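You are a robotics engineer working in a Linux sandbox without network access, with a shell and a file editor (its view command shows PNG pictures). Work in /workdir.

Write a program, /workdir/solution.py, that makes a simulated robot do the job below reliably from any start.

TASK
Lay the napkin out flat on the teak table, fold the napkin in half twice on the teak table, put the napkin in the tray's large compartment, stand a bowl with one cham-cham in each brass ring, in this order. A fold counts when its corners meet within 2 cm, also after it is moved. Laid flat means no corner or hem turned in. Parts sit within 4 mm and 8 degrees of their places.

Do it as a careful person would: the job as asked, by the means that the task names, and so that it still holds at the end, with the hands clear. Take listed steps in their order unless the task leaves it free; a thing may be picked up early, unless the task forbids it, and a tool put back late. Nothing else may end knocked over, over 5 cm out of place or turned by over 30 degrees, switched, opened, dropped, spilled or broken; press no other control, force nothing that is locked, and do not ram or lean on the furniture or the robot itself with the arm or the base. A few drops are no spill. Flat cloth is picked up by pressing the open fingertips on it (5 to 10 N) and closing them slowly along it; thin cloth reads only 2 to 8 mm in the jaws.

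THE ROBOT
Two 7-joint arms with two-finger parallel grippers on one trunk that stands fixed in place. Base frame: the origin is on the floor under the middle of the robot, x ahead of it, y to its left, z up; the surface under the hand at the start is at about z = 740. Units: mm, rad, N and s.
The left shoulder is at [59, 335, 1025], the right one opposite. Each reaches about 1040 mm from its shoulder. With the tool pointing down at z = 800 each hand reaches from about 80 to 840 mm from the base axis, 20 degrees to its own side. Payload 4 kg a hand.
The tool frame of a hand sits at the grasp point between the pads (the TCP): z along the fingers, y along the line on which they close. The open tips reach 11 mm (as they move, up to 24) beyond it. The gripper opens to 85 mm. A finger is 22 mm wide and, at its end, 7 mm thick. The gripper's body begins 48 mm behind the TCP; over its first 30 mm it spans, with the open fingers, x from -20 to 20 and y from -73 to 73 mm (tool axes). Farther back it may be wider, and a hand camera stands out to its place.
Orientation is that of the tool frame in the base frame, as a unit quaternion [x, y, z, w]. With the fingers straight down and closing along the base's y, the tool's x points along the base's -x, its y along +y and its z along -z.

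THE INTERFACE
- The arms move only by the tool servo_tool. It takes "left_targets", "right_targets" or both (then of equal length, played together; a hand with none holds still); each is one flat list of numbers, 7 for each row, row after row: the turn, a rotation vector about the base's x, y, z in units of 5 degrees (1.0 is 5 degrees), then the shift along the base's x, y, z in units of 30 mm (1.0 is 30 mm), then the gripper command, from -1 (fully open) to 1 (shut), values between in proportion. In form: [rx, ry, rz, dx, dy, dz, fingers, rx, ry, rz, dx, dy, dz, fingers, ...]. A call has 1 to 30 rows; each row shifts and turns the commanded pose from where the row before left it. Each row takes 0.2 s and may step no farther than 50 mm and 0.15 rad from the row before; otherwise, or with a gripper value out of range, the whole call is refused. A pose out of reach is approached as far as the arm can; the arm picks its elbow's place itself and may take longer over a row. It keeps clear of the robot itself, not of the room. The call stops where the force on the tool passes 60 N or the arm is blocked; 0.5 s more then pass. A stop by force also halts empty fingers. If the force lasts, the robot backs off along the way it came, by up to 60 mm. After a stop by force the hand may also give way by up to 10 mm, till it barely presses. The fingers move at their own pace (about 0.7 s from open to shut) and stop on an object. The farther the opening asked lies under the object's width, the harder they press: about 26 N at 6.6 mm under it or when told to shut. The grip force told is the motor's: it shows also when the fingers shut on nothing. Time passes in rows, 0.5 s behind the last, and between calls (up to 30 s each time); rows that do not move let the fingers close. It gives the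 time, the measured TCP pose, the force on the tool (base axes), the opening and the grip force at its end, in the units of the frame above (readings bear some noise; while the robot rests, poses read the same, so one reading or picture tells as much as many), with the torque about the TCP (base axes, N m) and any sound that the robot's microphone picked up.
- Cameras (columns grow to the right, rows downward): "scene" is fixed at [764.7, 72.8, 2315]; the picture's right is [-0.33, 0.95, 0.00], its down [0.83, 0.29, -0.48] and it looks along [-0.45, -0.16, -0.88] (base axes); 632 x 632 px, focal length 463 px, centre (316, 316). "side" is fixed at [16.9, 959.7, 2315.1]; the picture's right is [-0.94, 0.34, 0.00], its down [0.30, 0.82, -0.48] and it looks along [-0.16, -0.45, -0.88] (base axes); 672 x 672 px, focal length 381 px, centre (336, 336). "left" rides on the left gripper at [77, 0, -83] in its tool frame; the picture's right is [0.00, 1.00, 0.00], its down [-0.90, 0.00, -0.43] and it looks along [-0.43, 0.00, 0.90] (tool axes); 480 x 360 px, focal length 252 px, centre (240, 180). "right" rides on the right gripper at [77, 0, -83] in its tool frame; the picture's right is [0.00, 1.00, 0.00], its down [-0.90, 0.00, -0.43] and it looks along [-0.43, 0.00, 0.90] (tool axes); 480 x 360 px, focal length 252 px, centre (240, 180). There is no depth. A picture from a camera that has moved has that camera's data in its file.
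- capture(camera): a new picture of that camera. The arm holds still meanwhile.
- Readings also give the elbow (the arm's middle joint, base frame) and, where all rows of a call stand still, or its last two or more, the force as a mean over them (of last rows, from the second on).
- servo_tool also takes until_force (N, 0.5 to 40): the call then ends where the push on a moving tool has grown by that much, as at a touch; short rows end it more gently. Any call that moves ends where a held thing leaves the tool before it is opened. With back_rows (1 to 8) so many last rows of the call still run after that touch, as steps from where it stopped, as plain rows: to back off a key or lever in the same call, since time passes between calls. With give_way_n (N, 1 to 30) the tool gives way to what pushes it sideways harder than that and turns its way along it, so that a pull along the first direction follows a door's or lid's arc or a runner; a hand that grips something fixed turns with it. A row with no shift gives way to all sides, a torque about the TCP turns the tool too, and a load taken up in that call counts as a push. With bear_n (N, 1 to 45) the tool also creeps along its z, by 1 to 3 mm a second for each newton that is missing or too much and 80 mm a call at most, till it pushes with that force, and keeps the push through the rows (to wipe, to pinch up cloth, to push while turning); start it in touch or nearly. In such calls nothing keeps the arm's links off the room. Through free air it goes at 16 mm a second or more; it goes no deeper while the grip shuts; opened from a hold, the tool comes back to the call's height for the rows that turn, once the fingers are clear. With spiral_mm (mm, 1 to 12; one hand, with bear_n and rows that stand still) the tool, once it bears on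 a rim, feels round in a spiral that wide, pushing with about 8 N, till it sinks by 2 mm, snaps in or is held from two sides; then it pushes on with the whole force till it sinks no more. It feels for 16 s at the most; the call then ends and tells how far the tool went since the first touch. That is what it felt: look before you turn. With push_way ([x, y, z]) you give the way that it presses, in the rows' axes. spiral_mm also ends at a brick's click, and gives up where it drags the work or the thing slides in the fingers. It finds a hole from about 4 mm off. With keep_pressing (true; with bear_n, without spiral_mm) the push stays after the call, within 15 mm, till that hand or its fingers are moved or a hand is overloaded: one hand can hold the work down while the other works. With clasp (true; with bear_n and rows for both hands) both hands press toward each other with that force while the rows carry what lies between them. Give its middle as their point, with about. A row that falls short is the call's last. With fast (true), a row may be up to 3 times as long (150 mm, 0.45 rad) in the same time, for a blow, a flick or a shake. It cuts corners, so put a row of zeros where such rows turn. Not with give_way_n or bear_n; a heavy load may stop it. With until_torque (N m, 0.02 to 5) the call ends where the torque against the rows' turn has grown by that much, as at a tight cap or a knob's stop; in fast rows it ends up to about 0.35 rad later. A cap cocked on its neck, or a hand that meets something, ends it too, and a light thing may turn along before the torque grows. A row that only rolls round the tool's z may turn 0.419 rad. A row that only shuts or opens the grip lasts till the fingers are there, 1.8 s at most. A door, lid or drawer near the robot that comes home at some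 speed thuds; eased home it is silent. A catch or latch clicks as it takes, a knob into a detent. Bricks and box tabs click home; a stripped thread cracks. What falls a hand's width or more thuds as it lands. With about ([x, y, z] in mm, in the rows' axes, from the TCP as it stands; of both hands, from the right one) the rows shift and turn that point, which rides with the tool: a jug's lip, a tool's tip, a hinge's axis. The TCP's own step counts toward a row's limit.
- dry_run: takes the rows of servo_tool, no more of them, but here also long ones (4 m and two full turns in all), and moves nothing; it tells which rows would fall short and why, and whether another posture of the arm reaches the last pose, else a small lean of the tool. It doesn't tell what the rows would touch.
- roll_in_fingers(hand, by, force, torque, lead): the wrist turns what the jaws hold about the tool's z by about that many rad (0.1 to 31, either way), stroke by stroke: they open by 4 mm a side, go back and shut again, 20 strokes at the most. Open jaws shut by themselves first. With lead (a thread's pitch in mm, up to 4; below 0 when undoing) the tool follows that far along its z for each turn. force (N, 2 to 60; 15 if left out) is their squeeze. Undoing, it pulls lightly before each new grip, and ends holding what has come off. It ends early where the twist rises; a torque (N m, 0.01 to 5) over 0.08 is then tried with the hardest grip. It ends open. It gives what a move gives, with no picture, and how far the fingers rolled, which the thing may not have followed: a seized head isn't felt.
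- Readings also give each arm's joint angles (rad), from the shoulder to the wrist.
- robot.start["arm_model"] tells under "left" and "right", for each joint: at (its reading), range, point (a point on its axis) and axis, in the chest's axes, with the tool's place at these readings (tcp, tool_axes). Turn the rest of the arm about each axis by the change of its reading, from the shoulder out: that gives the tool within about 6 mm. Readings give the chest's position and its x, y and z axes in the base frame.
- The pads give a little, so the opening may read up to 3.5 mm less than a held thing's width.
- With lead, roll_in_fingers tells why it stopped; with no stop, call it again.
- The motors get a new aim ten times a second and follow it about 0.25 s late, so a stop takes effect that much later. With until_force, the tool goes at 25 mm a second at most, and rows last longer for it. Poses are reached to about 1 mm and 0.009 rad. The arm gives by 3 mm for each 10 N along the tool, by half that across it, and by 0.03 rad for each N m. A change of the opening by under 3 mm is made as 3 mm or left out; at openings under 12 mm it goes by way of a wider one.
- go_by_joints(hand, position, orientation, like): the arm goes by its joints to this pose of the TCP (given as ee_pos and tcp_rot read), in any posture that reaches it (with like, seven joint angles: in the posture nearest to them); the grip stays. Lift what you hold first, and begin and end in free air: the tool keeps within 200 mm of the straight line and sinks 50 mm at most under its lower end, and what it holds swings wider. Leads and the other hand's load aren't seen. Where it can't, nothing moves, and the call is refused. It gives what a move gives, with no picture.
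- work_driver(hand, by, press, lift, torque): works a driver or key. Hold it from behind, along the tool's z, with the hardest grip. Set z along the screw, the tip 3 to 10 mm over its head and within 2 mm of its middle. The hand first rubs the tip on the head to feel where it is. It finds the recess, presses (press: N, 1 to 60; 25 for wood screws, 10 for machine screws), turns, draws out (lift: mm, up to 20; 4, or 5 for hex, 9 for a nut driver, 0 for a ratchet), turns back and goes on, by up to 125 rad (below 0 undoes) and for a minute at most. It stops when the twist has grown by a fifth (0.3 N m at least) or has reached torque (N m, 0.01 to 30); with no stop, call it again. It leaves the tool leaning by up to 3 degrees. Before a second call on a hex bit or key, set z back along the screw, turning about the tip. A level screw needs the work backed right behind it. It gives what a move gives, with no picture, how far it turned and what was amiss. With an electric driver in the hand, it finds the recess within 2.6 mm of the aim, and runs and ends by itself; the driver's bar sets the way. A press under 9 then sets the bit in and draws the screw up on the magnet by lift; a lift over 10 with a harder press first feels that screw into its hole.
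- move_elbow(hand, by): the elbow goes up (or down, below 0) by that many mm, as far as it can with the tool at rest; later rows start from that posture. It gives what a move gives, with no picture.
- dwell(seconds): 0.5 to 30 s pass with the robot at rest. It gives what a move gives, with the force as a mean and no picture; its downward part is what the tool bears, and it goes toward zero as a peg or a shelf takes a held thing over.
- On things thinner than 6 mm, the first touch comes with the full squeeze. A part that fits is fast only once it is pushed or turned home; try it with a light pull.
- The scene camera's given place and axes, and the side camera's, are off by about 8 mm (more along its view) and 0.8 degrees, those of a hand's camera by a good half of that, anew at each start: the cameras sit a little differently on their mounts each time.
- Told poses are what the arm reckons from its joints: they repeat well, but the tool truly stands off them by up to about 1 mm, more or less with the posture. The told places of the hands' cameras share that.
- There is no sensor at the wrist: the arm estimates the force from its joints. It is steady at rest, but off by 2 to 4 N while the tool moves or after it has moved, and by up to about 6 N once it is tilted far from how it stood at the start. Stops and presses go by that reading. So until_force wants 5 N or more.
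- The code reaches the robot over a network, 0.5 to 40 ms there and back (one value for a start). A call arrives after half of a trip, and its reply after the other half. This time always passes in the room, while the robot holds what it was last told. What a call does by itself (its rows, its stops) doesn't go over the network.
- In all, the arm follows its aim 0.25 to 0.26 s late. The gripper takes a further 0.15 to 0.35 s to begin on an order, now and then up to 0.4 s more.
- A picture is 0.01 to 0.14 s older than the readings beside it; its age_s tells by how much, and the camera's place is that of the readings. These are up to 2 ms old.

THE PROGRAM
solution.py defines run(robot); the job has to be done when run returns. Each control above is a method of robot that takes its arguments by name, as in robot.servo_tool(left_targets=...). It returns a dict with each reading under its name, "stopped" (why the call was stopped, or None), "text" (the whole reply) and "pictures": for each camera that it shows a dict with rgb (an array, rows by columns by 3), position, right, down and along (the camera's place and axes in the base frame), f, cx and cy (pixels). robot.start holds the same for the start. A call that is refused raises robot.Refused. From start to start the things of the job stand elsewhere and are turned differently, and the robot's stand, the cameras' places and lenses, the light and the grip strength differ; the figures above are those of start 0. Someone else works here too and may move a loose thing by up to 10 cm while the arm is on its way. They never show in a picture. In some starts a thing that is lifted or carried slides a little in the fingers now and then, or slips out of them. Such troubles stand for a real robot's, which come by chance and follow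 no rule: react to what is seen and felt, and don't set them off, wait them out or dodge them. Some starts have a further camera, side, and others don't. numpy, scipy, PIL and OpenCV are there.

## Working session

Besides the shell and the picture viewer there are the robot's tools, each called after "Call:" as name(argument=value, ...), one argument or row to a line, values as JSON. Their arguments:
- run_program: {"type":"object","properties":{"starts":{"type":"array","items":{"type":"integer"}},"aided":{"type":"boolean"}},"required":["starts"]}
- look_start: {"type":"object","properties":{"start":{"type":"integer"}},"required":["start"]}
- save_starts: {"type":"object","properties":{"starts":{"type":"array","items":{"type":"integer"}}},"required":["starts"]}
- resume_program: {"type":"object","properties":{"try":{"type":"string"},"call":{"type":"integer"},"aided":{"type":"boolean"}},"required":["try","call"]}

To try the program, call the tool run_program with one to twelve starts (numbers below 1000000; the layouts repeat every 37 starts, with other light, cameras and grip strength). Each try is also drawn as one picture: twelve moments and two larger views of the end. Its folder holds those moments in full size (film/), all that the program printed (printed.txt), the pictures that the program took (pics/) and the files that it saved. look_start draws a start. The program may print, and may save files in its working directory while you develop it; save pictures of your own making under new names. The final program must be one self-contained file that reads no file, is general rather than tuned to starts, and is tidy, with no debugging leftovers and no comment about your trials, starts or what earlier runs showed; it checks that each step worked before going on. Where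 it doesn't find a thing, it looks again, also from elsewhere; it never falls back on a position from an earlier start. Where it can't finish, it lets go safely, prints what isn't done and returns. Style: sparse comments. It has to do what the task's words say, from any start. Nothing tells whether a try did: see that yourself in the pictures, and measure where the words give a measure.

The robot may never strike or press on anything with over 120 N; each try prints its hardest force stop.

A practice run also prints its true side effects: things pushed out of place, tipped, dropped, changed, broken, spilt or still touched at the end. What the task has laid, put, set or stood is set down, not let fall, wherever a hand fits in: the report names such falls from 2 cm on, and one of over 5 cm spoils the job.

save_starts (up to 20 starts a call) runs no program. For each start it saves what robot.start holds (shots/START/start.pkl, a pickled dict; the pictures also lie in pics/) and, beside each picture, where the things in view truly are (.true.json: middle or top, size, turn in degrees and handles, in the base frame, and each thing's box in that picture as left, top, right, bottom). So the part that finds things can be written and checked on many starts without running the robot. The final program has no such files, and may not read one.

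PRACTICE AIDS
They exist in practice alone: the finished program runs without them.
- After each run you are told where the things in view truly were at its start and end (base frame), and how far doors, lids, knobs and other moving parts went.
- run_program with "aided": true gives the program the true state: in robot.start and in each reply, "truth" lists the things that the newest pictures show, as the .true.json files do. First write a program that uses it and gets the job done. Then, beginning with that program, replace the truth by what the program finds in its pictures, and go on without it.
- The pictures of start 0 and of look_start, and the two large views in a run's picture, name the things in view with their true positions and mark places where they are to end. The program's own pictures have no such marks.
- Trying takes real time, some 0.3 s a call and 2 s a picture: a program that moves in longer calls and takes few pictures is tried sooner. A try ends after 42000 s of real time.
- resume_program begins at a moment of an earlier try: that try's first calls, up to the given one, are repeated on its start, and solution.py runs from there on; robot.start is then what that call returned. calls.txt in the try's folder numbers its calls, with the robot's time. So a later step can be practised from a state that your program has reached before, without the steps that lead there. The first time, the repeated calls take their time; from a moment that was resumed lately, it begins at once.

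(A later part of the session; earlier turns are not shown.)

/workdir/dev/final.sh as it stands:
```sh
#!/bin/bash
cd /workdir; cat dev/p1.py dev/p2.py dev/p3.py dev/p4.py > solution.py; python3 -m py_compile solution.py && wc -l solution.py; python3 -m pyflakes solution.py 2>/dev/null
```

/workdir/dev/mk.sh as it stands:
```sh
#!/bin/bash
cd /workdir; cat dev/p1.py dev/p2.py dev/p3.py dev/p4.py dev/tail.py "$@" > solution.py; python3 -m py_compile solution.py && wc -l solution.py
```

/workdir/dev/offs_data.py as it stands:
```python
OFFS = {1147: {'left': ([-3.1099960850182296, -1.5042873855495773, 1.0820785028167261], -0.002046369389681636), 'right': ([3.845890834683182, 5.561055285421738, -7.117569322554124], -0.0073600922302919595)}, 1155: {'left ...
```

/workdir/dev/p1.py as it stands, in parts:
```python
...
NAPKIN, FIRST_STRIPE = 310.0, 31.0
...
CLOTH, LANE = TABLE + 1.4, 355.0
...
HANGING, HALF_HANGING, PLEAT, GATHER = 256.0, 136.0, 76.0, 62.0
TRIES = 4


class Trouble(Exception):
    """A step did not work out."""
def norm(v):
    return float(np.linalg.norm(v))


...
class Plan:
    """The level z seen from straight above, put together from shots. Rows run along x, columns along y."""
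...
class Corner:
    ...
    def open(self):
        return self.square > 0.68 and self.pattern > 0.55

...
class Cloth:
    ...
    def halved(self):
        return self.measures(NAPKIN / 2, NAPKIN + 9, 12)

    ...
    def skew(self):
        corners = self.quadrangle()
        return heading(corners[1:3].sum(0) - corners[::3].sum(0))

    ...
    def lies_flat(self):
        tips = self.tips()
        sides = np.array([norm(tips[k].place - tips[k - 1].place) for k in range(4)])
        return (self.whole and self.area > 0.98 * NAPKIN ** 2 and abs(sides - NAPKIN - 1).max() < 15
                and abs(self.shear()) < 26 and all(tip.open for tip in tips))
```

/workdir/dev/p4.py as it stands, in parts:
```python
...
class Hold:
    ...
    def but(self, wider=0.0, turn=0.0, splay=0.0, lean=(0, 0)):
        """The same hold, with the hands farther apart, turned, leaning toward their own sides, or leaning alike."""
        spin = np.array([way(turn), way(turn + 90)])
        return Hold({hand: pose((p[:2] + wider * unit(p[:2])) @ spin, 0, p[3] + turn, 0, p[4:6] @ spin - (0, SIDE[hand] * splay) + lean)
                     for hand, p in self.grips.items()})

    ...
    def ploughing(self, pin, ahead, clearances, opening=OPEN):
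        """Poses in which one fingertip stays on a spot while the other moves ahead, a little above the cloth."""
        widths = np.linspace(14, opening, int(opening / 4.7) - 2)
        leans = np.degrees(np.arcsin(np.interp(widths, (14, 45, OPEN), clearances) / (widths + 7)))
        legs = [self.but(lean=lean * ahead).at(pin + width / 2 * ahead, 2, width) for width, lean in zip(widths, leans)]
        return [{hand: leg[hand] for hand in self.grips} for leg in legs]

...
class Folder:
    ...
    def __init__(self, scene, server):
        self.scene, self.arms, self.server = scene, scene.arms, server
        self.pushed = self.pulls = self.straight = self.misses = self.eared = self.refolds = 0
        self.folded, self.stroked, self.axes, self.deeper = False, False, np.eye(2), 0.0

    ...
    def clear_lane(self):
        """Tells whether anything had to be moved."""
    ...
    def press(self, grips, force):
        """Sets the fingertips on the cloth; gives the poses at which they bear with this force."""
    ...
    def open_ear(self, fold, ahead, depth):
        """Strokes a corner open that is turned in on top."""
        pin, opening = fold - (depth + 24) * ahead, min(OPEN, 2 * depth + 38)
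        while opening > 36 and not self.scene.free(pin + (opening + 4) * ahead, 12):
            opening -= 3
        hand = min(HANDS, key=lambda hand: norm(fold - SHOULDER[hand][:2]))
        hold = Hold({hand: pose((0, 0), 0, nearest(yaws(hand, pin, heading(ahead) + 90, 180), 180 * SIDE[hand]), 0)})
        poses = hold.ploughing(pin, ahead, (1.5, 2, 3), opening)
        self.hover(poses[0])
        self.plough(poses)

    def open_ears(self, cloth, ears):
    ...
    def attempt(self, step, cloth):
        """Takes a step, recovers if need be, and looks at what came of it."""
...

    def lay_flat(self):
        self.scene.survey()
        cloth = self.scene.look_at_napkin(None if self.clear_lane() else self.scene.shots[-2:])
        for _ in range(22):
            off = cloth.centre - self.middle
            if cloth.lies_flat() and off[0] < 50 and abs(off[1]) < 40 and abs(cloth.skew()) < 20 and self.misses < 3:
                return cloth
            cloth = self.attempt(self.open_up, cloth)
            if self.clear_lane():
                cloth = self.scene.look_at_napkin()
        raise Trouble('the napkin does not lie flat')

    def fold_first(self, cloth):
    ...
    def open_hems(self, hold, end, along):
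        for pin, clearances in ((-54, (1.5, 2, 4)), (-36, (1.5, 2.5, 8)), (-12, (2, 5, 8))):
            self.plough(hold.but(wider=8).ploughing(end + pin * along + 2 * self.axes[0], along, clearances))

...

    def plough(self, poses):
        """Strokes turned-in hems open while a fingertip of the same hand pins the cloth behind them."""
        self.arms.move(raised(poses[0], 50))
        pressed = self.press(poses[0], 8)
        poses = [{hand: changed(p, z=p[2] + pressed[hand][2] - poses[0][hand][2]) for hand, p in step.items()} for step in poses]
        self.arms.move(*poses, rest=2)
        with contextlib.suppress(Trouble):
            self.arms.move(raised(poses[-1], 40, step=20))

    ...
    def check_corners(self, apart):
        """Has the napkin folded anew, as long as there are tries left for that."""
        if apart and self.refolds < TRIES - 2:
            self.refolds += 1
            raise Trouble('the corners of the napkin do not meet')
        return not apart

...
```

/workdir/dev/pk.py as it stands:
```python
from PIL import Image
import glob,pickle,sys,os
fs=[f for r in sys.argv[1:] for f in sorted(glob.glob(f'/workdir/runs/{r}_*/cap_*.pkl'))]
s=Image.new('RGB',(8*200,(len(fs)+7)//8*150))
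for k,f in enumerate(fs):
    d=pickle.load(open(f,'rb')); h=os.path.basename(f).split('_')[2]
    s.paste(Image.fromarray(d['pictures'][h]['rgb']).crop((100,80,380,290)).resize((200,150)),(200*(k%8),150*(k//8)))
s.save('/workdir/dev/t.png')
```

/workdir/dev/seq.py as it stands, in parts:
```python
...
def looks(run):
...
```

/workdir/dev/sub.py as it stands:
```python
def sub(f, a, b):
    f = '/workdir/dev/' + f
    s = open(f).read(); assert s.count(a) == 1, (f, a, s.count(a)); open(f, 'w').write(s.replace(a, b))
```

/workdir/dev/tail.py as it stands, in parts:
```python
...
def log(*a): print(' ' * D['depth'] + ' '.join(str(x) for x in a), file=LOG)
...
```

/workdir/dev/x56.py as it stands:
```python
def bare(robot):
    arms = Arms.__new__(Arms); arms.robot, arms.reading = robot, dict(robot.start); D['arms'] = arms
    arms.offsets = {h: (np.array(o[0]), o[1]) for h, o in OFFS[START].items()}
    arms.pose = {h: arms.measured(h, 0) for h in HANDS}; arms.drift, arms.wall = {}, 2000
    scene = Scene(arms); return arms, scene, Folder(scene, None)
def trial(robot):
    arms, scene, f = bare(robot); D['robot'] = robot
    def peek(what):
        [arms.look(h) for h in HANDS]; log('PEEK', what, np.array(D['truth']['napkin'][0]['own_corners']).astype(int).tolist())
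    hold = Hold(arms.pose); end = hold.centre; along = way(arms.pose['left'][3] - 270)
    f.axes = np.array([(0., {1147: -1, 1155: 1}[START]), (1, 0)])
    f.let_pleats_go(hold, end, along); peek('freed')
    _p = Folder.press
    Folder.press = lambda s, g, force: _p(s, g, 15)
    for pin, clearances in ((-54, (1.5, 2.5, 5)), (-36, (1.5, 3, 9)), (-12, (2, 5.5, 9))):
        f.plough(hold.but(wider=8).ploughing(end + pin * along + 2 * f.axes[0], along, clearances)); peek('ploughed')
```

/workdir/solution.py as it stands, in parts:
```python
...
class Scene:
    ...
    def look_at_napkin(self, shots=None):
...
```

```bash
cd /workdir; cut -c1-190 runs/127*/log.txt | grep -v cap_; python3 dev/pk.py 127; S=200 C=8 python3 - <<'E'
import subprocess,shutil
shutil.copy('/workdir/dev/t.png','/workdir/dev/t2.png')
E
S=160 C=10 python3 dev/seq.py 1148
```

```text
#1 servo 127.2 l [653.8   5.3 819.7] F[ 0.8  1.9 -0.9] w30.0/0.1 r [ 647.8 -107.   820.3] F[-1.   1.3 -1.7] w30.0/0.1  
PEEK freed [[689, -131, 742], [681, -123, 741], [590, -130, 746], [591, -128, 748]]
#4 servo 128.5 l [560.   14.7 817.9] F[ 0.7  2.1 -1.2] w14.0/0.0 r [ 553.7 -113.9  819.5] F[-0.1  0.8  0.2] w14.0/0.0  
#5 servo 129.6 l [560.7  14.7 790.8] F[-0.9  1.5  0.6] w14.0/0.2 r [ 553.7 -114.   792. ] F[-1.3 -0.1  0.5] w14.0/0.0  
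#6 servo 131.2 l [562.2  13.4 767.8] F[-0.3  3.6  6.6] w13.7/0.0 r [ 554.4 -113.5  767.5] F[-1.8 -0.2  6.4] w14.4/0.1  
#7 servo 135.3 l [597.5  11.2 754.7] F[-2.5  3.5  5.3] w86.1/0.6 r [ 590.6 -113.2  754.8] F[-4.   0.2  6.9] w85.2/0.5  
#8 servo 136.4 l [597.5  11.9 791.3] F[ 0.4  1.6 -0.7] w85.2/0.1 r [ 590.5 -113.9  792. ] F[-0.2  0.8 -0.6] w85.2/0.2  
PEEK ploughed [[697, -123, 742], [688, -117, 741], [618, -129, 760], [637, -131, 760]]
#11 servo 137.8 l [579.1  12.9 819.7] F[-0.2  1.6 -0.7] w14.0/0.1 r [ 571.8 -114.4  820. ] F[-1.3 -1.  -0.2] w14.4/0.0  
#12 servo 138.9 l [578.9  13.  791.9] F[1.3 0.8 0. ] w14.0/0.0 r [ 571.3 -114.   792.7] F[-1.  -1.7 -0.9] w14.4/0.1  
#13 servo 140.4 l [580.3  13.6 767.5] F[0.  2.6 4.9] w13.7/0.1 r [ 572.7 -114.7  768.1] F[-1.5 -0.4  5.2] w14.4/0.1  
#14 servo 144.6 l [615.3  11.  757.3] F[-2.1  1.8  5.8] w85.5/0.1 r [ 607.4 -114.1  755.9] F[-3.1 -0.9  6.4] w86.8/1.2  
#15 servo 145.5 l [615.5  11.1 793.3] F[0.  1.2 0.1] w85.2/0.0 r [ 607.7 -114.2  792.9] F[ 1.2  0.7 -2.2] w85.2/0.2  
PEEK ploughed [[701, -122, 741], [691, -116, 741], [634, -128, 758], [643, -128, 754]]
#18 servo 146.9 l [602.9  13.1 819.5] F[-0.3  1.   0.1] w14.0/0.0 r [ 595.2 -115.4  819.5] F[-0.6  0.3 -0.9] w14.0/0.1  
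#19 servo 148.0 l [602.7  12.6 792.8] F[-0.4  0.9 -0.3] w14.0/0.1 r [ 595.6 -115.3  792.2] F[-1.  -1.2 -1.1] w14.0/0.1  
#20 servo 149.6 l [603.4  12.6 767.8] F[-1.4  1.5  4.6] w14.0/0.0 r [ 595.2 -114.8  768.2] F[-2.5 -1.4  4.5] w14.4/0.3  
#21 servo 153.7 l [639.6  10.2 757.5] F[-1.5  3.2  6.8] w85.5/0.0 r [ 631.5 -114.7  757.5] F[-3.  -1.8  5.6] w85.5/0.2  
#22 servo 154.6 l [639.5  11.1 793.8] F[ 0.3  1.5 -0.4] w85.2/0.0 r [ 631.8 -114.7  793.6] F[-0.6 -1.  -1.2] w85.2/0.1  
PEEK ploughed [[700, -122, 742], [690, -116, 741], [694, -130, 742], [694, -134, 741]]
real 91
(1600, 960)
```

View /workdir/dev/t2.png

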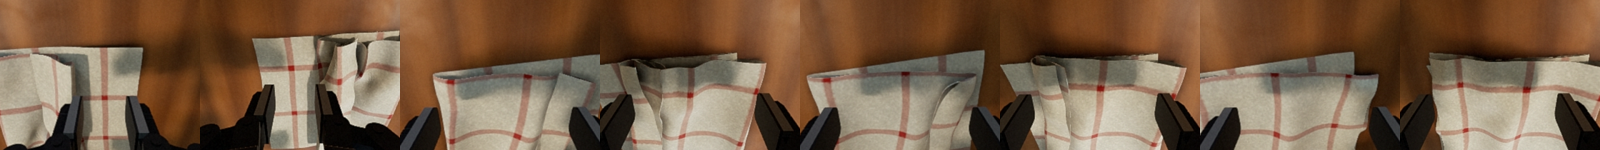

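View /workdir/dev/t.png

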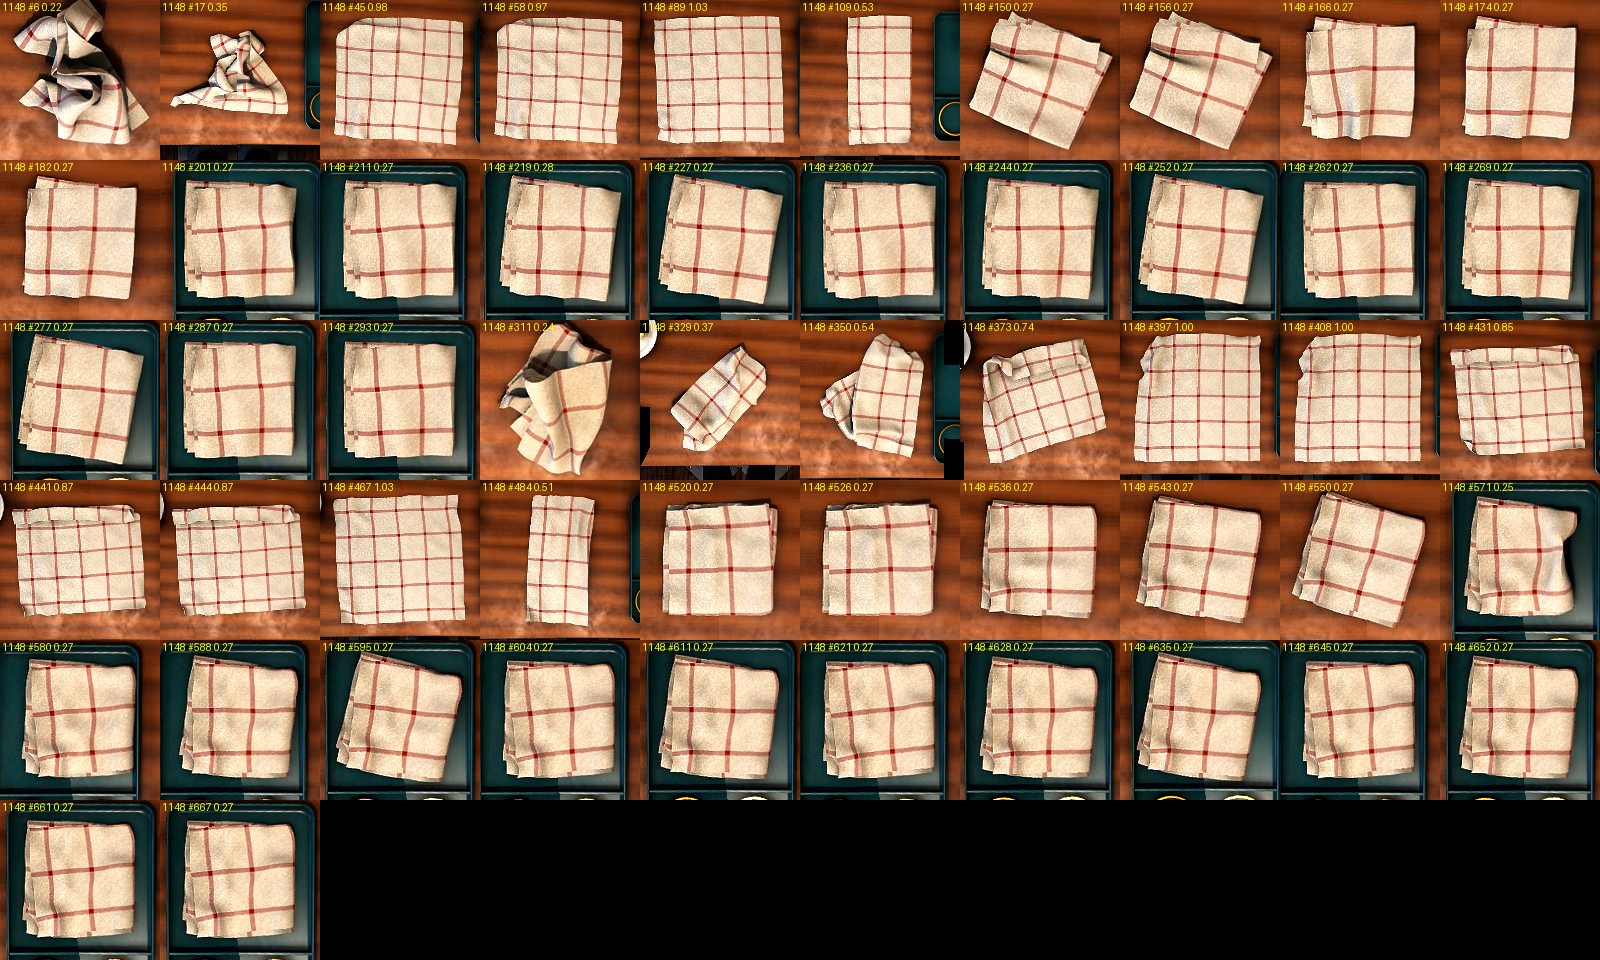

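```bash
cd /workdir; python3 - <<'E'
import glob,re
import numpy as np
for d in sorted(glob.glob('runs/12[34]_*')):
    L=open(d+'/log.txt').read().split('\n')
    try: i=next(k for k,l in enumerate(L) if 'STAGE placed' in l)
    except StopIteration: continue
    out=[];C0=None;F=[]
    for l in L[i:]:
        if 'RESULT second' in l: out.append('=>'+re.search(r'max (\d+)',l)[1]+' v'+re.search(r' v (-?\d+)',l)[1]); break
        if 'STAGE' in l:
            v=[list(map(int,x.split())) for x in re.findall(r'\[([-\d ]+)\]',l)[:5]]
            C=np.array(v[4]); C0=C if C0 is None else C0
            out.append('A%d,%d B%d C%d'%(v[0][0],v[0][1],v[1][1],np.linalg.norm(C-C0))); C0=C
        if 'servo' in l: F.append([[float(x) for x in f.split()] for f in re.findall(r'F\[(.*?)\]',l)])
    try: pin=np.round(np.array(F[4])[:,2]-np.array(F[5])[:,2]).astype(int), np.round(np.array(F[4])[:,0]-np.array(F[5])[:,0]).astype(int)
    except Exception: pin=''
    print(d[5:8],d.split('start')[1],*pin,'|',' | '.join(out[1:]))
E
S=130 C=12 python3 - <<'E'
import sys,os
exec(open('/workdir/dev/seq.py').read().split("if __name__")[0])
size=200;tiles=[]
for s in range(1147,1159):
    L=looks(f'/workdir/runs/125_start{s}')
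    k=next(i for i,(n,sh,c) in enumerate(L) if c.halved())
    while L[k+1][2].area>0.4*NAPKIN**2: k+=1
    for n,shots,cloth in L[k+1:k+2]:
        plan=Plan(shots,CLOTH,cloth.centre,115,230/size); rgb=plan.rgb/np.percentile(plan.rgb,97)
        im=Image.fromarray((np.clip(rgb,0,1)**1.4*255).astype(np.uint8)[::-1,::-1]).resize((size,size))
        ImageDraw.Draw(im).text((2,1),f'{s} #{n}',fill=(255,255,0)); tiles.append(im)
sheet=Image.new('RGB',(6*size,2*size))
for k,t in enumerate(tiles): sheet.paste(t,(k%6*size,k//6*size))
sheet.save('/workdir/dev/t.png')
E
```

```text
123 1036 [2 3] [ 0 -2] | A-6,-94 B-86 C1 | A-1,-19 B-3 C4 | A0,-18 B-3 C2 | A1,-15 B-2 C2 | =>19 v0
123 1039 [5 6] [-1 -2] | A1,-98 B-78 C1 | A-5,-87 B-58 C1 | A-2,-12 B-4 C1 | A-2,-12 B-4 C1 | =>13 v1
123 1041 [4 7] [-1 -3] | A-5,-110 B-110 C1 | A0,-19 B-13 C3 | A-2,-15 B-14 C1 | A-1,-12 B-10 C2 | =>16 v-1
123 1044 [6 6] [-3 -2] | A-7,-80 B-82 C2 | A-7,-71 B-64 C0 | A-7,-14 B-10 C1 | A-6,-13 B-9 C3 | =>18 v3
123 1047 [1 6] [-1 -1] | A-8,-103 B-78 C1 | A-1,-31 B-27 C2 | A6,-32 B-26 C1 | A7,-31 B-21 C1 | =>32 v-1
123 1049 [4 4] [-1 -1] | A-6,-98 B-88 C1 | A-11,-75 B-4 C2 | A-1,-13 B-3 C1 | A-1,-14 B-4 C2 | =>14 v4
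123 1052 [2 4] [ 0 -2] | A-2,-89 B-94 C3 | A-13,-48 B-50 C2 | A-19,-22 B-45 C2 | A-20,-22 B-46 C0 | =>70 v-9
123 1056 [3 3] [0 0] | A-7,-116 B-99 C2 | A-21,-35 B-47 C1 | A-8,-15 B-10 C1 | A-7,-4 B1 C4 | =>17 v-2
123 1058 [2 2] [0 0] | A3,-62 B-55 C0 | A-2,-53 B-49 C12 | A-2,-50 B-47 C8 | A-3,-51 B4 C5 | =>61 v9
123 1060 [4 6] [ 0 -1] | A-2,-100 B-82 C1 | A-3,-88 B-18 C1 | A-2,-12 B-7 C2 | A-1,-14 B-8 C1 | =>15 v-3
123 1063 [5 7] [ 0 -1] | A-6,-103 B-95 C1 | A-6,-62 B1 C5 | A-2,-60 B-1 C0 | A6,-9 B3 C0 | =>21 v1
123 1069 [4 7] [ 0 -1] | A-7,-105 B-95 C1 | A-1,-64 B-7 C6 | A2,-4 B5 C3 | A2,-3 B5 C1 | =>11 v-3
124 1074 [7 3] [-3 -2] | A-18,-65 B-53 C1 | A-15,-44 B-40 C10 | A-17,-54 B34 C4 | A-2,-7 B34 C2 | =>42 v6
124 1079 [5 6] [-1 -2] | A0,-89 B-61 C2 | A9,-73 B-57 C2 | A2,-73 B-50 C11 | A4,-24 B-29 C1 | =>29 v-6
124 1086 [4 2] [-2 -2] | A-13,-100 B-87 C0 | A15,-86 B-60 C48 | A13,-6 B2 C36 | A13,-4 B3 C7 | =>23 v27
124 1089 [5 4] [-1 -2] | A-7,-91 B-78 C0 | A-5,-74 B-55 C5 | A-6,-13 B3 C1 | A-6,0 B4 C1 | =>36 v-1
124 1094 [3 6] [ 0 -3] | A-8,-95 B-63 C0 | A-9,-38 B-46 C4 | A-4,-4 B-48 C1 | A-4,-4 B-47 C2 | =>56 v0
124 1096 [6 4] [-1 -2] | A3,-72 B-73 C0 | A2,-24 B2 C2 | A3,-17 B3 C2 | A5,-10 B4 C1 | =>28 v-5
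124 1098 [3 2] [-1 -2] | A-6,-93 B-66 C0 | A8,-22 B-46 C3 | A19,-28 B-3 C14 | A18,-28 B-3 C2 | =>35 v-2
124 1102 [5 4] [0 0] | A-3,-71 B-68 C1 | A-4,-74 B-67 C1 | A-8,-78 B-6 C2 | A-2,-14 B-5 C1 | =>17 v0
124 1107 [7 4] [-3 -5] | A-4,-102 B-102 C0 | A-1,-24 B-6 C2 | A3,-17 B-2 C1 | A3,-17 B0 C1 | =>22 v0
124 1123 [4 5] [-1 -1] | A-14,-85 B-75 C3 | A-9,-57 B-55 C4 | A-2,-10 B2 C1 | A-1,-6 B2 C1 | =>12 v-4
124 1132 [4 5] [ 0 -1] | A-3,-98 B-100 C1 | A-8,-32 B-48 C1 | A-3,-32 B0 C1 | A2,-26 B7 C7 | =>34 v-6Traceback (most recent call last):
  File "<stdin>", line 6, in <module>
StopIteration
```

View /workdir/dev/t.png

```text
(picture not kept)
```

```bash
cd /workdir; sed -i 's/_p(s, g, 15)/_p(s, g, 23)/; s/((-54, (1.5, 2.5, 5)), (-36, (1.5, 3, 9)), (-12, (2, 5.5, 9)))/((-54, (1.5, 2.8, 5.5)), (-36, (1.5, 3.3, 9.5)), (-12, (2, 5.8, 9.5)))/' dev/x56.py; dev/mk.sh dev/offs_data.py dev/x56.py
```

```text
1723 solution.py
```

Call:
resume_program(
  try="125_start1147",
  call=65,
  aided=true,
)

```text
start 1147: the program ran to its end; ended at 156 s after 24 calls; force stops 0; side effects: none; picture: runs/128_start1147/film.png
truly, at the start (base frame, mm): napkin middle [503.0, -54.0, 763.0], its own corners [[580.0, -128.0, 741.0], [569.0, -22.0, 741.0], [517.0, 51.0, 741.0], [397.0, -135.0, 741.0]], 28% lying open; teak table top [633.0, -42.0, 740.0], turned 90.0 degrees; tray's large compartment top [584.0, -350.0, 744.0], turned 90.0 degrees; steel katori bowl middle [538.0, 360.0, 754.0], turned -87.0 degrees; coconut cham-cham middle [681.0, 274.0, 755.0], turned 168.0 degrees; steel katori bowl middle [400.0, 164.0, 754.0], turned -166.0 degrees; coconut cham-cham middle [670.0, 220.0, 755.0], turned 168.0 degrees; teal tray middle [533.0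, -350.0, 749.0], turned -90.0 degrees; sweets plate middle [675.0, 247.0, 748.0], turned 78.0 degrees
truly, at the end (base frame, mm): napkin middle [638.0, -55.0, 743.0], its own corners [[719.0, -113.0, 741.0], [707.0, -110.0, 741.0], [706.0, -136.0, 741.0], [693.0, -136.0, 741.0]], 27% lying open; teak table top [633.0, -42.0, 740.0], turned 90.0 degrees; tray's large compartment top [584.0, -350.0, 744.0], turned 90.0 degrees; steel katori bowl middle [538.0, 360.0, 754.0], turned -87.0 degrees; coconut cham-cham middle [681.0, 274.0, 755.0], turned 168.0 degrees; steel katori bowl middle [400.0, 164.0, 754.0], turned -166.0 degrees; coconut cham-cham middle [670.0, 220.0, 755.0], turned 168.0 degrees; sweets plate middle [675.0, 247.0, 748.0], turned 78.0 degrees; teal tray middle [533.0, -350.0, 749.0], turned -90.0 degrees
```

Call:
resume_program(
  try="125_start1155",
  call=83,
  aided=true,
)

```text
start 1155: the program ran to its end; ended at 197 s after 24 calls; force stops 0; side effects: none; picture: runs/129_start1155/film.png
truly, at the start (base frame, mm): napkin middle [493.0, -19.0, 763.0], its own corners [[574.0, -83.0, 741.0], [544.0, 11.0, 741.0], [493.0, 68.0, 741.0], [402.0, -107.0, 741.0]], 25% lying open; teak table top [583.0, -92.0, 740.0], turned 90.0 degrees; tray's large compartment top [534.0, -400.0, 744.0], turned 90.0 degrees; steel katori bowl middle [356.0, 299.0, 754.0], turned -138.0 degrees; coconut cham-cham middle [521.0, 174.0, 755.0], turned 168.0 degrees; steel katori bowl middle [492.0, 327.0, 754.0], turned 74.0 degrees; coconut cham-cham middle [510.0, 120.0, 755.0], turned 168.0 degrees; sweets plate middle [516.0, 147.0, 748.0], turned 78.0 degrees; teal tray middle [483.0, -400.0, 749.0], turned -90.0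 degrees; chrome bezel middle [615.0, 472.0, 743.0], turned -90.0 degrees; large brass crown middle [505.0, 505.0, 747.0], turned -90.0 degrees; stove knob middle [705.0, 475.0, 751.0], turned -55.0 degrees
truly, at the end (base frame, mm): napkin middle [599.0, -157.0, 744.0], its own corners [[673.0, -80.0, 747.0], [663.0, -97.0, 741.0], [680.0, -97.0, 741.0], [675.0, -85.0, 741.0]], 26% lying open; teak table top [583.0, -92.0, 740.0], turned 90.0 degrees; tray's large compartment top [534.0, -400.0, 744.0], turned 90.0 degrees; steel katori bowl middle [356.0, 299.0, 754.0], turned -138.0 degrees; coconut cham-cham middle [521.0, 174.0, 755.0], turned 168.0 degrees; steel katori bowl middle [492.0, 327.0, 754.0], turned 74.0 degrees; coconut cham-cham middle [510.0, 120.0, 755.0], turned 168.0 degrees; teal tray middle [483.0, -400.0, 749.0], turned -90.0 degrees; sweets plate middle [516.0, 147.0, 748.0], turned 78.0 degrees
```

```bash
cd /workdir; for r in 128 129; do cut -c1-150 runs/$r*/log.txt | grep -E "PEEK|w8[0-9]|real|#6 "; done; python3 dev/pk.py 128 129
```

```text
PEEK freed [[689, -131, 742], [681, -123, 741], [590, -130, 746], [591, -128, 748]]
#6 servo 132.7 l [562.6  13.5 766.9] F[-0.4  2.7  8.4] w14.0/0.3 r [ 554.  -113.2  767.3] F[-1.9 -1.2  9.7] w14.4/0.5  
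#7 servo 136.8 l [597.4  10.8 753.2] F[-1.3  1.6  6.8] w86.8/1.2 r [ 590.4 -113.3  753.3] F[-2.4  0.3  7.5] w86.8/1.4  
#8 servo 137.8 l [597.1  11.1 788.3] F[ 0.8  0.9 -1.5] w85.2/0.0 r [ 589.8 -112.8  788.8] F[-0.3 -0.7 -0.5] w85.2/0.1  
PEEK ploughed [[708, -119, 742], [697, -116, 741], [626, -129, 751], [642, -131, 763]]
#14 servo 146.0 l [615.5  10.3 755.7] F[-3.1  0.6  7.3] w86.8/1.4 r [ 607.6 -113.9  754.9] F[-1.6 -0.2  5.9] w86.8/1.8  
#15 servo 146.9 l [615.5  11.1 791.9] F[-0.8  1.6 -1.1] w85.2/0.0 r [ 607.5 -114.3  791.7] F[-0.1  0.7 -1. ] w84.8/0.0  
PEEK ploughed [[712, -116, 741], [700, -113, 741], [694, -139, 741], [686, -138, 741]]
#21 servo 155.1 l [640.    9.8 755.7] F[-2.5  2.1  7.1] w86.8/1.9 r [ 632.4 -114.6  755.7] F[-1.8 -1.1  6.2] w86.5/0.1  
#22 servo 156.1 l [639.8  10.4 791.3] F[0.8 1.3 0.1] w85.2/0.0 r [ 631.6 -114.7  791.2] F[ 1.7 -0.8 -2.5] w85.2/0.0  
PEEK ploughed [[719, -113, 741], [707, -110, 741], [706, -136, 741], [693, -136, 741]]
real 115
PEEK freed [[562, -90, 759], [642, -93, 741], [656, -92, 741], [570, -87, 762]]
#6 servo 173.8 l [ 518.8 -103.7  767.5] F[-0.3  0.1  7.7] w13.9/0.2 r [ 515.  -226.7  767. ] F[-0.4 -2.4 12.3] w13.9/0.8  
#7 servo 177.9 l [ 554.  -105.5  752.7] F[-1.1  2.6  5.6] w86.4/2.0 r [ 551.2 -226.1  752.4] F[-2.8 -1.7 10.3] w86.0/1.0  
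#8 servo 178.9 l [ 554.8 -104.5  789.2] F[-0.3  1.5  0.3] w85.3/0.1 r [ 550.3 -226.7  789.2] F[-0.2 -1.1 -0.1] w85.3/0.1  
PEEK ploughed [[609, -78, 762], [653, -96, 741], [669, -97, 741], [651, -79, 742]]
#14 servo 187.2 l [ 571.8 -105.4  755.1] F[-1.6 -2.3  6.4] w86.4/2.7 r [ 568.2 -226.1  754.6] F[-1.6 -1.2  9.6] w86.4/2.1  
#15 servo 188.1 l [ 572.2 -104.2  791.5] F[-1.  -2.8  0.3] w85.3/0.1 r [ 568.8 -226.5  791.2] F[ 0.4 -1.1  0.2] w85.3/0.1 stopped in row 2 (left hand)
PEEK ploughed [[615, -79, 758], [657, -98, 741], [674, -98, 741], [669, -87, 741]]
#21 servo 196.2 l [ 596.1 -106.2  756. ] F[-4.3 -0.3  9. ] w86.4/1.7 r [ 592.5 -227.8  754.3] F[-0.9 -1.8  9.1] w86.4/0.9  
#22 servo 197.2 l [ 596.  -104.9  791.2] F[ 1.2 -1.4  0.4] w85.3/0.0 r [ 592.2 -228.2  790.7] F[ 0.  -2.5  0.2] w85.3/0.1  
PEEK ploughed [[673, -80, 747], [663, -97, 741], [680, -97, 741], [675, -85, 741]]
real 134
```

View /workdir/dev/t.png

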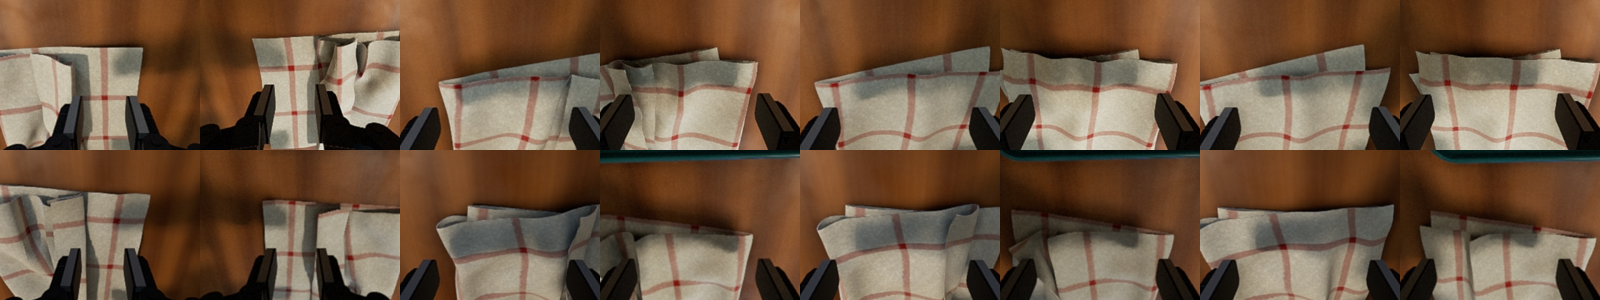

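```bash
cd /workdir; sed -i 's/_p(s, g, 23)/_p(s, g, 13)/; s/((-54, (1.5, 2.8, 5.5)), (-36, (1.5, 3.3, 9.5)), (-12, (2, 5.8, 9.5)))/((-54, (2, 4, 10)), (-36, (2, 4.5, 11)), (-12, (2.5, 6, 10)))/' dev/x56.py; grep -n "for pin" dev/x56.py; dev/mk.sh dev/offs_data.py dev/x56.py
```

```text
15:    for pin, clearances in ((-54, (2, 4, 10)), (-36, (2, 4.5, 11)), (-12, (2.5, 6, 10))):
1723 solution.py
```

Call:
resume_program(
  try="125_start1147",
  call=65,
  aided=true,
)

```text
start 1147: the program ran to its end; ended at 155 s after 24 calls; force stops 0; side effects: none; picture: runs/130_start1147/film.png
truly, at the start (base frame, mm): napkin middle [503.0, -54.0, 763.0], its own corners [[580.0, -128.0, 741.0], [569.0, -22.0, 741.0], [517.0, 51.0, 741.0], [397.0, -135.0, 741.0]], 28% lying open; teak table top [633.0, -42.0, 740.0], turned 90.0 degrees; tray's large compartment top [584.0, -350.0, 744.0], turned 90.0 degrees; steel katori bowl middle [538.0, 360.0, 754.0], turned -87.0 degrees; coconut cham-cham middle [681.0, 274.0, 755.0], turned 168.0 degrees; steel katori bowl middle [400.0, 164.0, 754.0], turned -166.0 degrees; coconut cham-cham middle [670.0, 220.0, 755.0], turned 168.0 degrees; teal tray middle [533.0, -350.0, 749.0], turned -90.0 degrees; sweets plate middle [675.0, 247.0, 748.0], turned 78.0 degrees
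truly, at the end (base frame, mm): napkin middle [623.0, -55.0, 743.0], its own corners [[696.0, -123.0, 742.0], [686.0, -118.0, 741.0], [690.0, -134.0, 743.0], [701.0, -127.0, 743.0]], 26% lying open; teak table top [633.0, -42.0, 740.0], turned 90.0 degrees; tray's large compartment top [584.0, -350.0, 744.0], turned 90.0 degrees; steel katori bowl middle [538.0, 360.0, 754.0], turned -87.0 degrees; coconut cham-cham middle [681.0, 274.0, 755.0], turned 168.0 degrees; steel katori bowl middle [400.0, 164.0, 754.0], turned -166.0 degrees; coconut cham-cham middle [670.0, 220.0, 755.0], turned 168.0 degrees; sweets plate middle [675.0, 247.0, 748.0], turned 78.0 degrees; teal tray middle [533.0, -350.0, 749.0], turned -90.0 degrees
```

Call:
resume_program(
  try="125_start1155",
  call=83,
  aided=true,
)

```text
start 1155: the program ran to its end; ended at 198 s after 24 calls; force stops 0; side effects: none; picture: runs/131_start1155/film.png
truly, at the start (base frame, mm): napkin middle [493.0, -19.0, 763.0], its own corners [[574.0, -83.0, 741.0], [544.0, 11.0, 741.0], [493.0, 68.0, 741.0], [402.0, -107.0, 741.0]], 25% lying open; teak table top [583.0, -92.0, 740.0], turned 90.0 degrees; tray's large compartment top [534.0, -400.0, 744.0], turned 90.0 degrees; steel katori bowl middle [356.0, 299.0, 754.0], turned -138.0 degrees; coconut cham-cham middle [521.0, 174.0, 755.0], turned 168.0 degrees; steel katori bowl middle [492.0, 327.0, 754.0], turned 74.0 degrees; coconut cham-cham middle [510.0, 120.0, 755.0], turned 168.0 degrees; sweets plate middle [516.0, 147.0, 748.0], turned 78.0 degrees; teal tray middle [483.0, -400.0, 749.0], turned -90.0 degrees; chrome bezel middle [615.0, 472.0, 743.0], turned -90.0 degrees; large brass crown middle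 [505.0, 505.0, 747.0], turned -90.0 degrees; stove knob middle [705.0, 475.0, 751.0], turned -55.0 degrees
truly, at the end (base frame, mm): napkin middle [584.0, -160.0, 743.0], its own corners [[659.0, -84.0, 744.0], [650.0, -103.0, 741.0], [665.0, -105.0, 741.0], [668.0, -88.0, 741.0]], 27% lying open; teak table top [583.0, -92.0, 740.0], turned 90.0 degrees; tray's large compartment top [534.0, -400.0, 744.0], turned 90.0 degrees; steel katori bowl middle [356.0, 299.0, 754.0], turned -138.0 degrees; coconut cham-cham middle [521.0, 174.0, 755.0], turned 168.0 degrees; steel katori bowl middle [492.0, 327.0, 754.0], turned 74.0 degrees; coconut cham-cham middle [510.0, 120.0, 755.0], turned 168.0 degrees; teal tray middle [483.0, -400.0, 749.0], turned -90.0 degrees; sweets plate middle [516.0, 147.0, 748.0], turned 78.0 degrees
```

```bash
cd /workdir; for r in 130 131; do cut -c1-150 runs/$r*/log.txt | grep -E "PEEK|#7 |#14 |#21 |real"; done; python3 dev/pk.py 130 131
```

```text
PEEK freed [[689, -131, 742], [681, -123, 741], [590, -130, 746], [591, -128, 748]]
#7 servo 135.5 l [596.6  11.2 757.7] F[-2.6  3.3  6.6] w85.5/0.9 r [ 589.6 -112.8  757.6] F[-3.5 -0.9  7.3] w85.5/0.1  
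PEEK ploughed [[692, -128, 741], [683, -121, 741], [630, -132, 759], [639, -127, 762]]
#14 servo 144.6 l [615.   10.7 758.7] F[-2.1  1.4  4.9] w85.2/0.5 r [ 607.3 -113.9  757.7] F[-2.7 -0.8  5.5] w86.1/1.5  
PEEK ploughed [[696, -123, 742], [686, -118, 741], [689, -132, 743], [702, -122, 743]]
#21 servo 153.7 l [639.2  10.2 757.9] F[-1.4  2.5  5.5] w85.2/0.3 r [ 631.2 -114.1  758.3] F[-2.6 -2.2  6.6] w85.5/0.2  
PEEK ploughed [[696, -123, 742], [686, -118, 741], [690, -134, 743], [701, -127, 743]]
real 104
PEEK freed [[564, -90, 751], [642, -93, 741], [656, -92, 741], [567, -86, 758]]
#7 servo 178.6 l [ 553.1 -103.9  757.5] F[-3.3  1.6  5.4] w85.7/1.8 r [ 549.7 -226.5  757.6] F[-1.5 -0.6  7.9] w85.3/1.3  
PEEK ploughed [[602, -89, 766], [643, -95, 741], [658, -95, 741], [606, -88, 768]]
#14 servo 187.7 l [ 571.  -105.3  758.7] F[-2.7 -2.3  6.1] w85.3/0.3 r [ 568.3 -227.   757.7] F[-2.6 -1.2  8.9] w85.7/1.5  
PEEK ploughed [[601, -87, 762], [644, -99, 741], [660, -99, 741], [610, -87, 765]]
#21 servo 196.8 l [ 596.1 -105.2  757.4] F[-2.5 -0.2  5. ] w86.0/2.6 r [ 592.4 -227.7  757.7] F[-2.7 -1.7  7.6] w85.3/0.4  
PEEK ploughed [[659, -84, 744], [650, -103, 741], [665, -105, 741], [668, -88, 741]]
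real 123
```

View /workdir/dev/t.png

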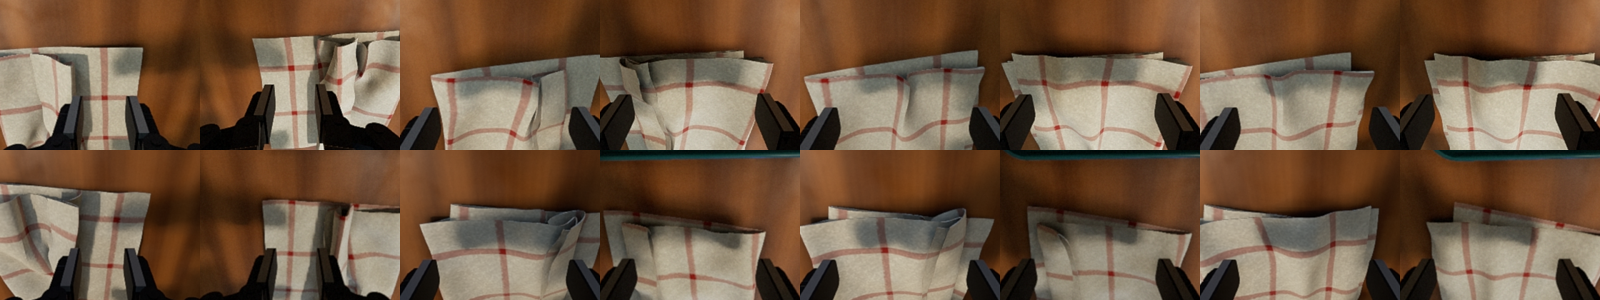

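```bash
cd /workdir/dev; cp p4.py p4_125.py; python3 - <<'E'
from sub import sub
sub('p4.py', """((-54, (1.5, 2, 4)), (-36, (1.5, 2.5, 8)), (-12, (2, 5, 8))):
            self.plough(hold.but(wider=8).ploughing(end + pin * along + 2 * self.axes[0], along, clearances))""",
"""((-54, (2, 4, 10)), (-36, (2, 4.5, 11)), (-12, (2.5, 6, 10))):
            self.plough(hold.but(wider=8).ploughing(end + pin * along + 2 * self.axes[0], along, clearances), 13)""")
sub('p4.py', "    def plough(self, poses):", "    def plough(self, poses, force):")
sub('p4.py', "pressed = self.press(poses[0], 8)", "pressed = self.press(poses[0], force)")
sub('p4.py', "        self.plough(poses)\n", "        self.plough(poses, 8)\n")
sub('p4.py', """        for _ in range(22):
            off = cloth.centre - self.middle
            if cloth.lies_flat() and off[0] < 50 and abs(off[1]) < 40 and abs(cloth.skew()) < 20 and self.misses < 3:
                return cloth
            cloth = self.attempt(self.open_up, cloth)
            if self.clear_lane():
                cloth = self.scene.look_at_napkin()
        raise Trouble('the napkin does not lie flat')
""", """        while not self.ready(cloth):
            if self.openings == OPENINGS:
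                raise Trouble('the napkin does not lie flat')
            self.openings += 1
            cloth = self.attempt(self.open_up, cloth)
            if self.clear_lane():
                cloth = self.scene.look_at_napkin()
        return cloth
""")
sub('p4.py', """    def lay_flat(self):
""", """    def ready(self, cloth):
        """Whether the napkin lies flat where the hands can fold it."""
        off = cloth.centre - self.middle
        return cloth.lies_flat() and off[0] < 50 and abs(off[1]) < 40 and abs(cloth.skew()) < 20 and self.misses < 3

    def lay_flat(self):
""")
sub('p4.py', "self.misses = self.eared = self.refolds = 0", "self.misses = self.eared = self.openings = 0")
sub('p4.py', "self.folded, self.stroked, self.axes, self.deeper = False, False, np.eye(2), 0.0", "self.folded = self.refolded = self.stroked = False\n        self.axes, self.deeper = np.eye(2), 0.0")
sub('p4.py', """        \"\"\"Has the napkin folded anew, as long as there are tries left for that.\"\"\"
        if apart and self.refolds < TRIES - 2:
            self.refolds += 1
""", """        \"\"\"Has the napkin folded anew, but only once, since each folding leaves creases.\"\"\"
        if apart and not self.refolded and self.openings < OPENINGS / 2:
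            self.refolded = True
""")
sub('p1.py', "TRIES = 4\n", "TRIES, OPENINGS = 4, 24\n")
E
cd ..; dev/final.sh; grep -n refolds solution.py
```

```text
1639 solution.py
1096:        self.pushed = self.pulls = self.straight = self.misses = self.eared = self.refolds = 0
1586:        if apart and self.refolds < TRIES - 2:
1587:            self.refolds += 1
  File "<stdin>", line 27
    """, """    def ready(self, cloth):
         ^^^^^^^^^^^^^^^^^^^^^^^^^^^^^^
SyntaxError: invalid syntax. Perhaps you forgot a comma?
```

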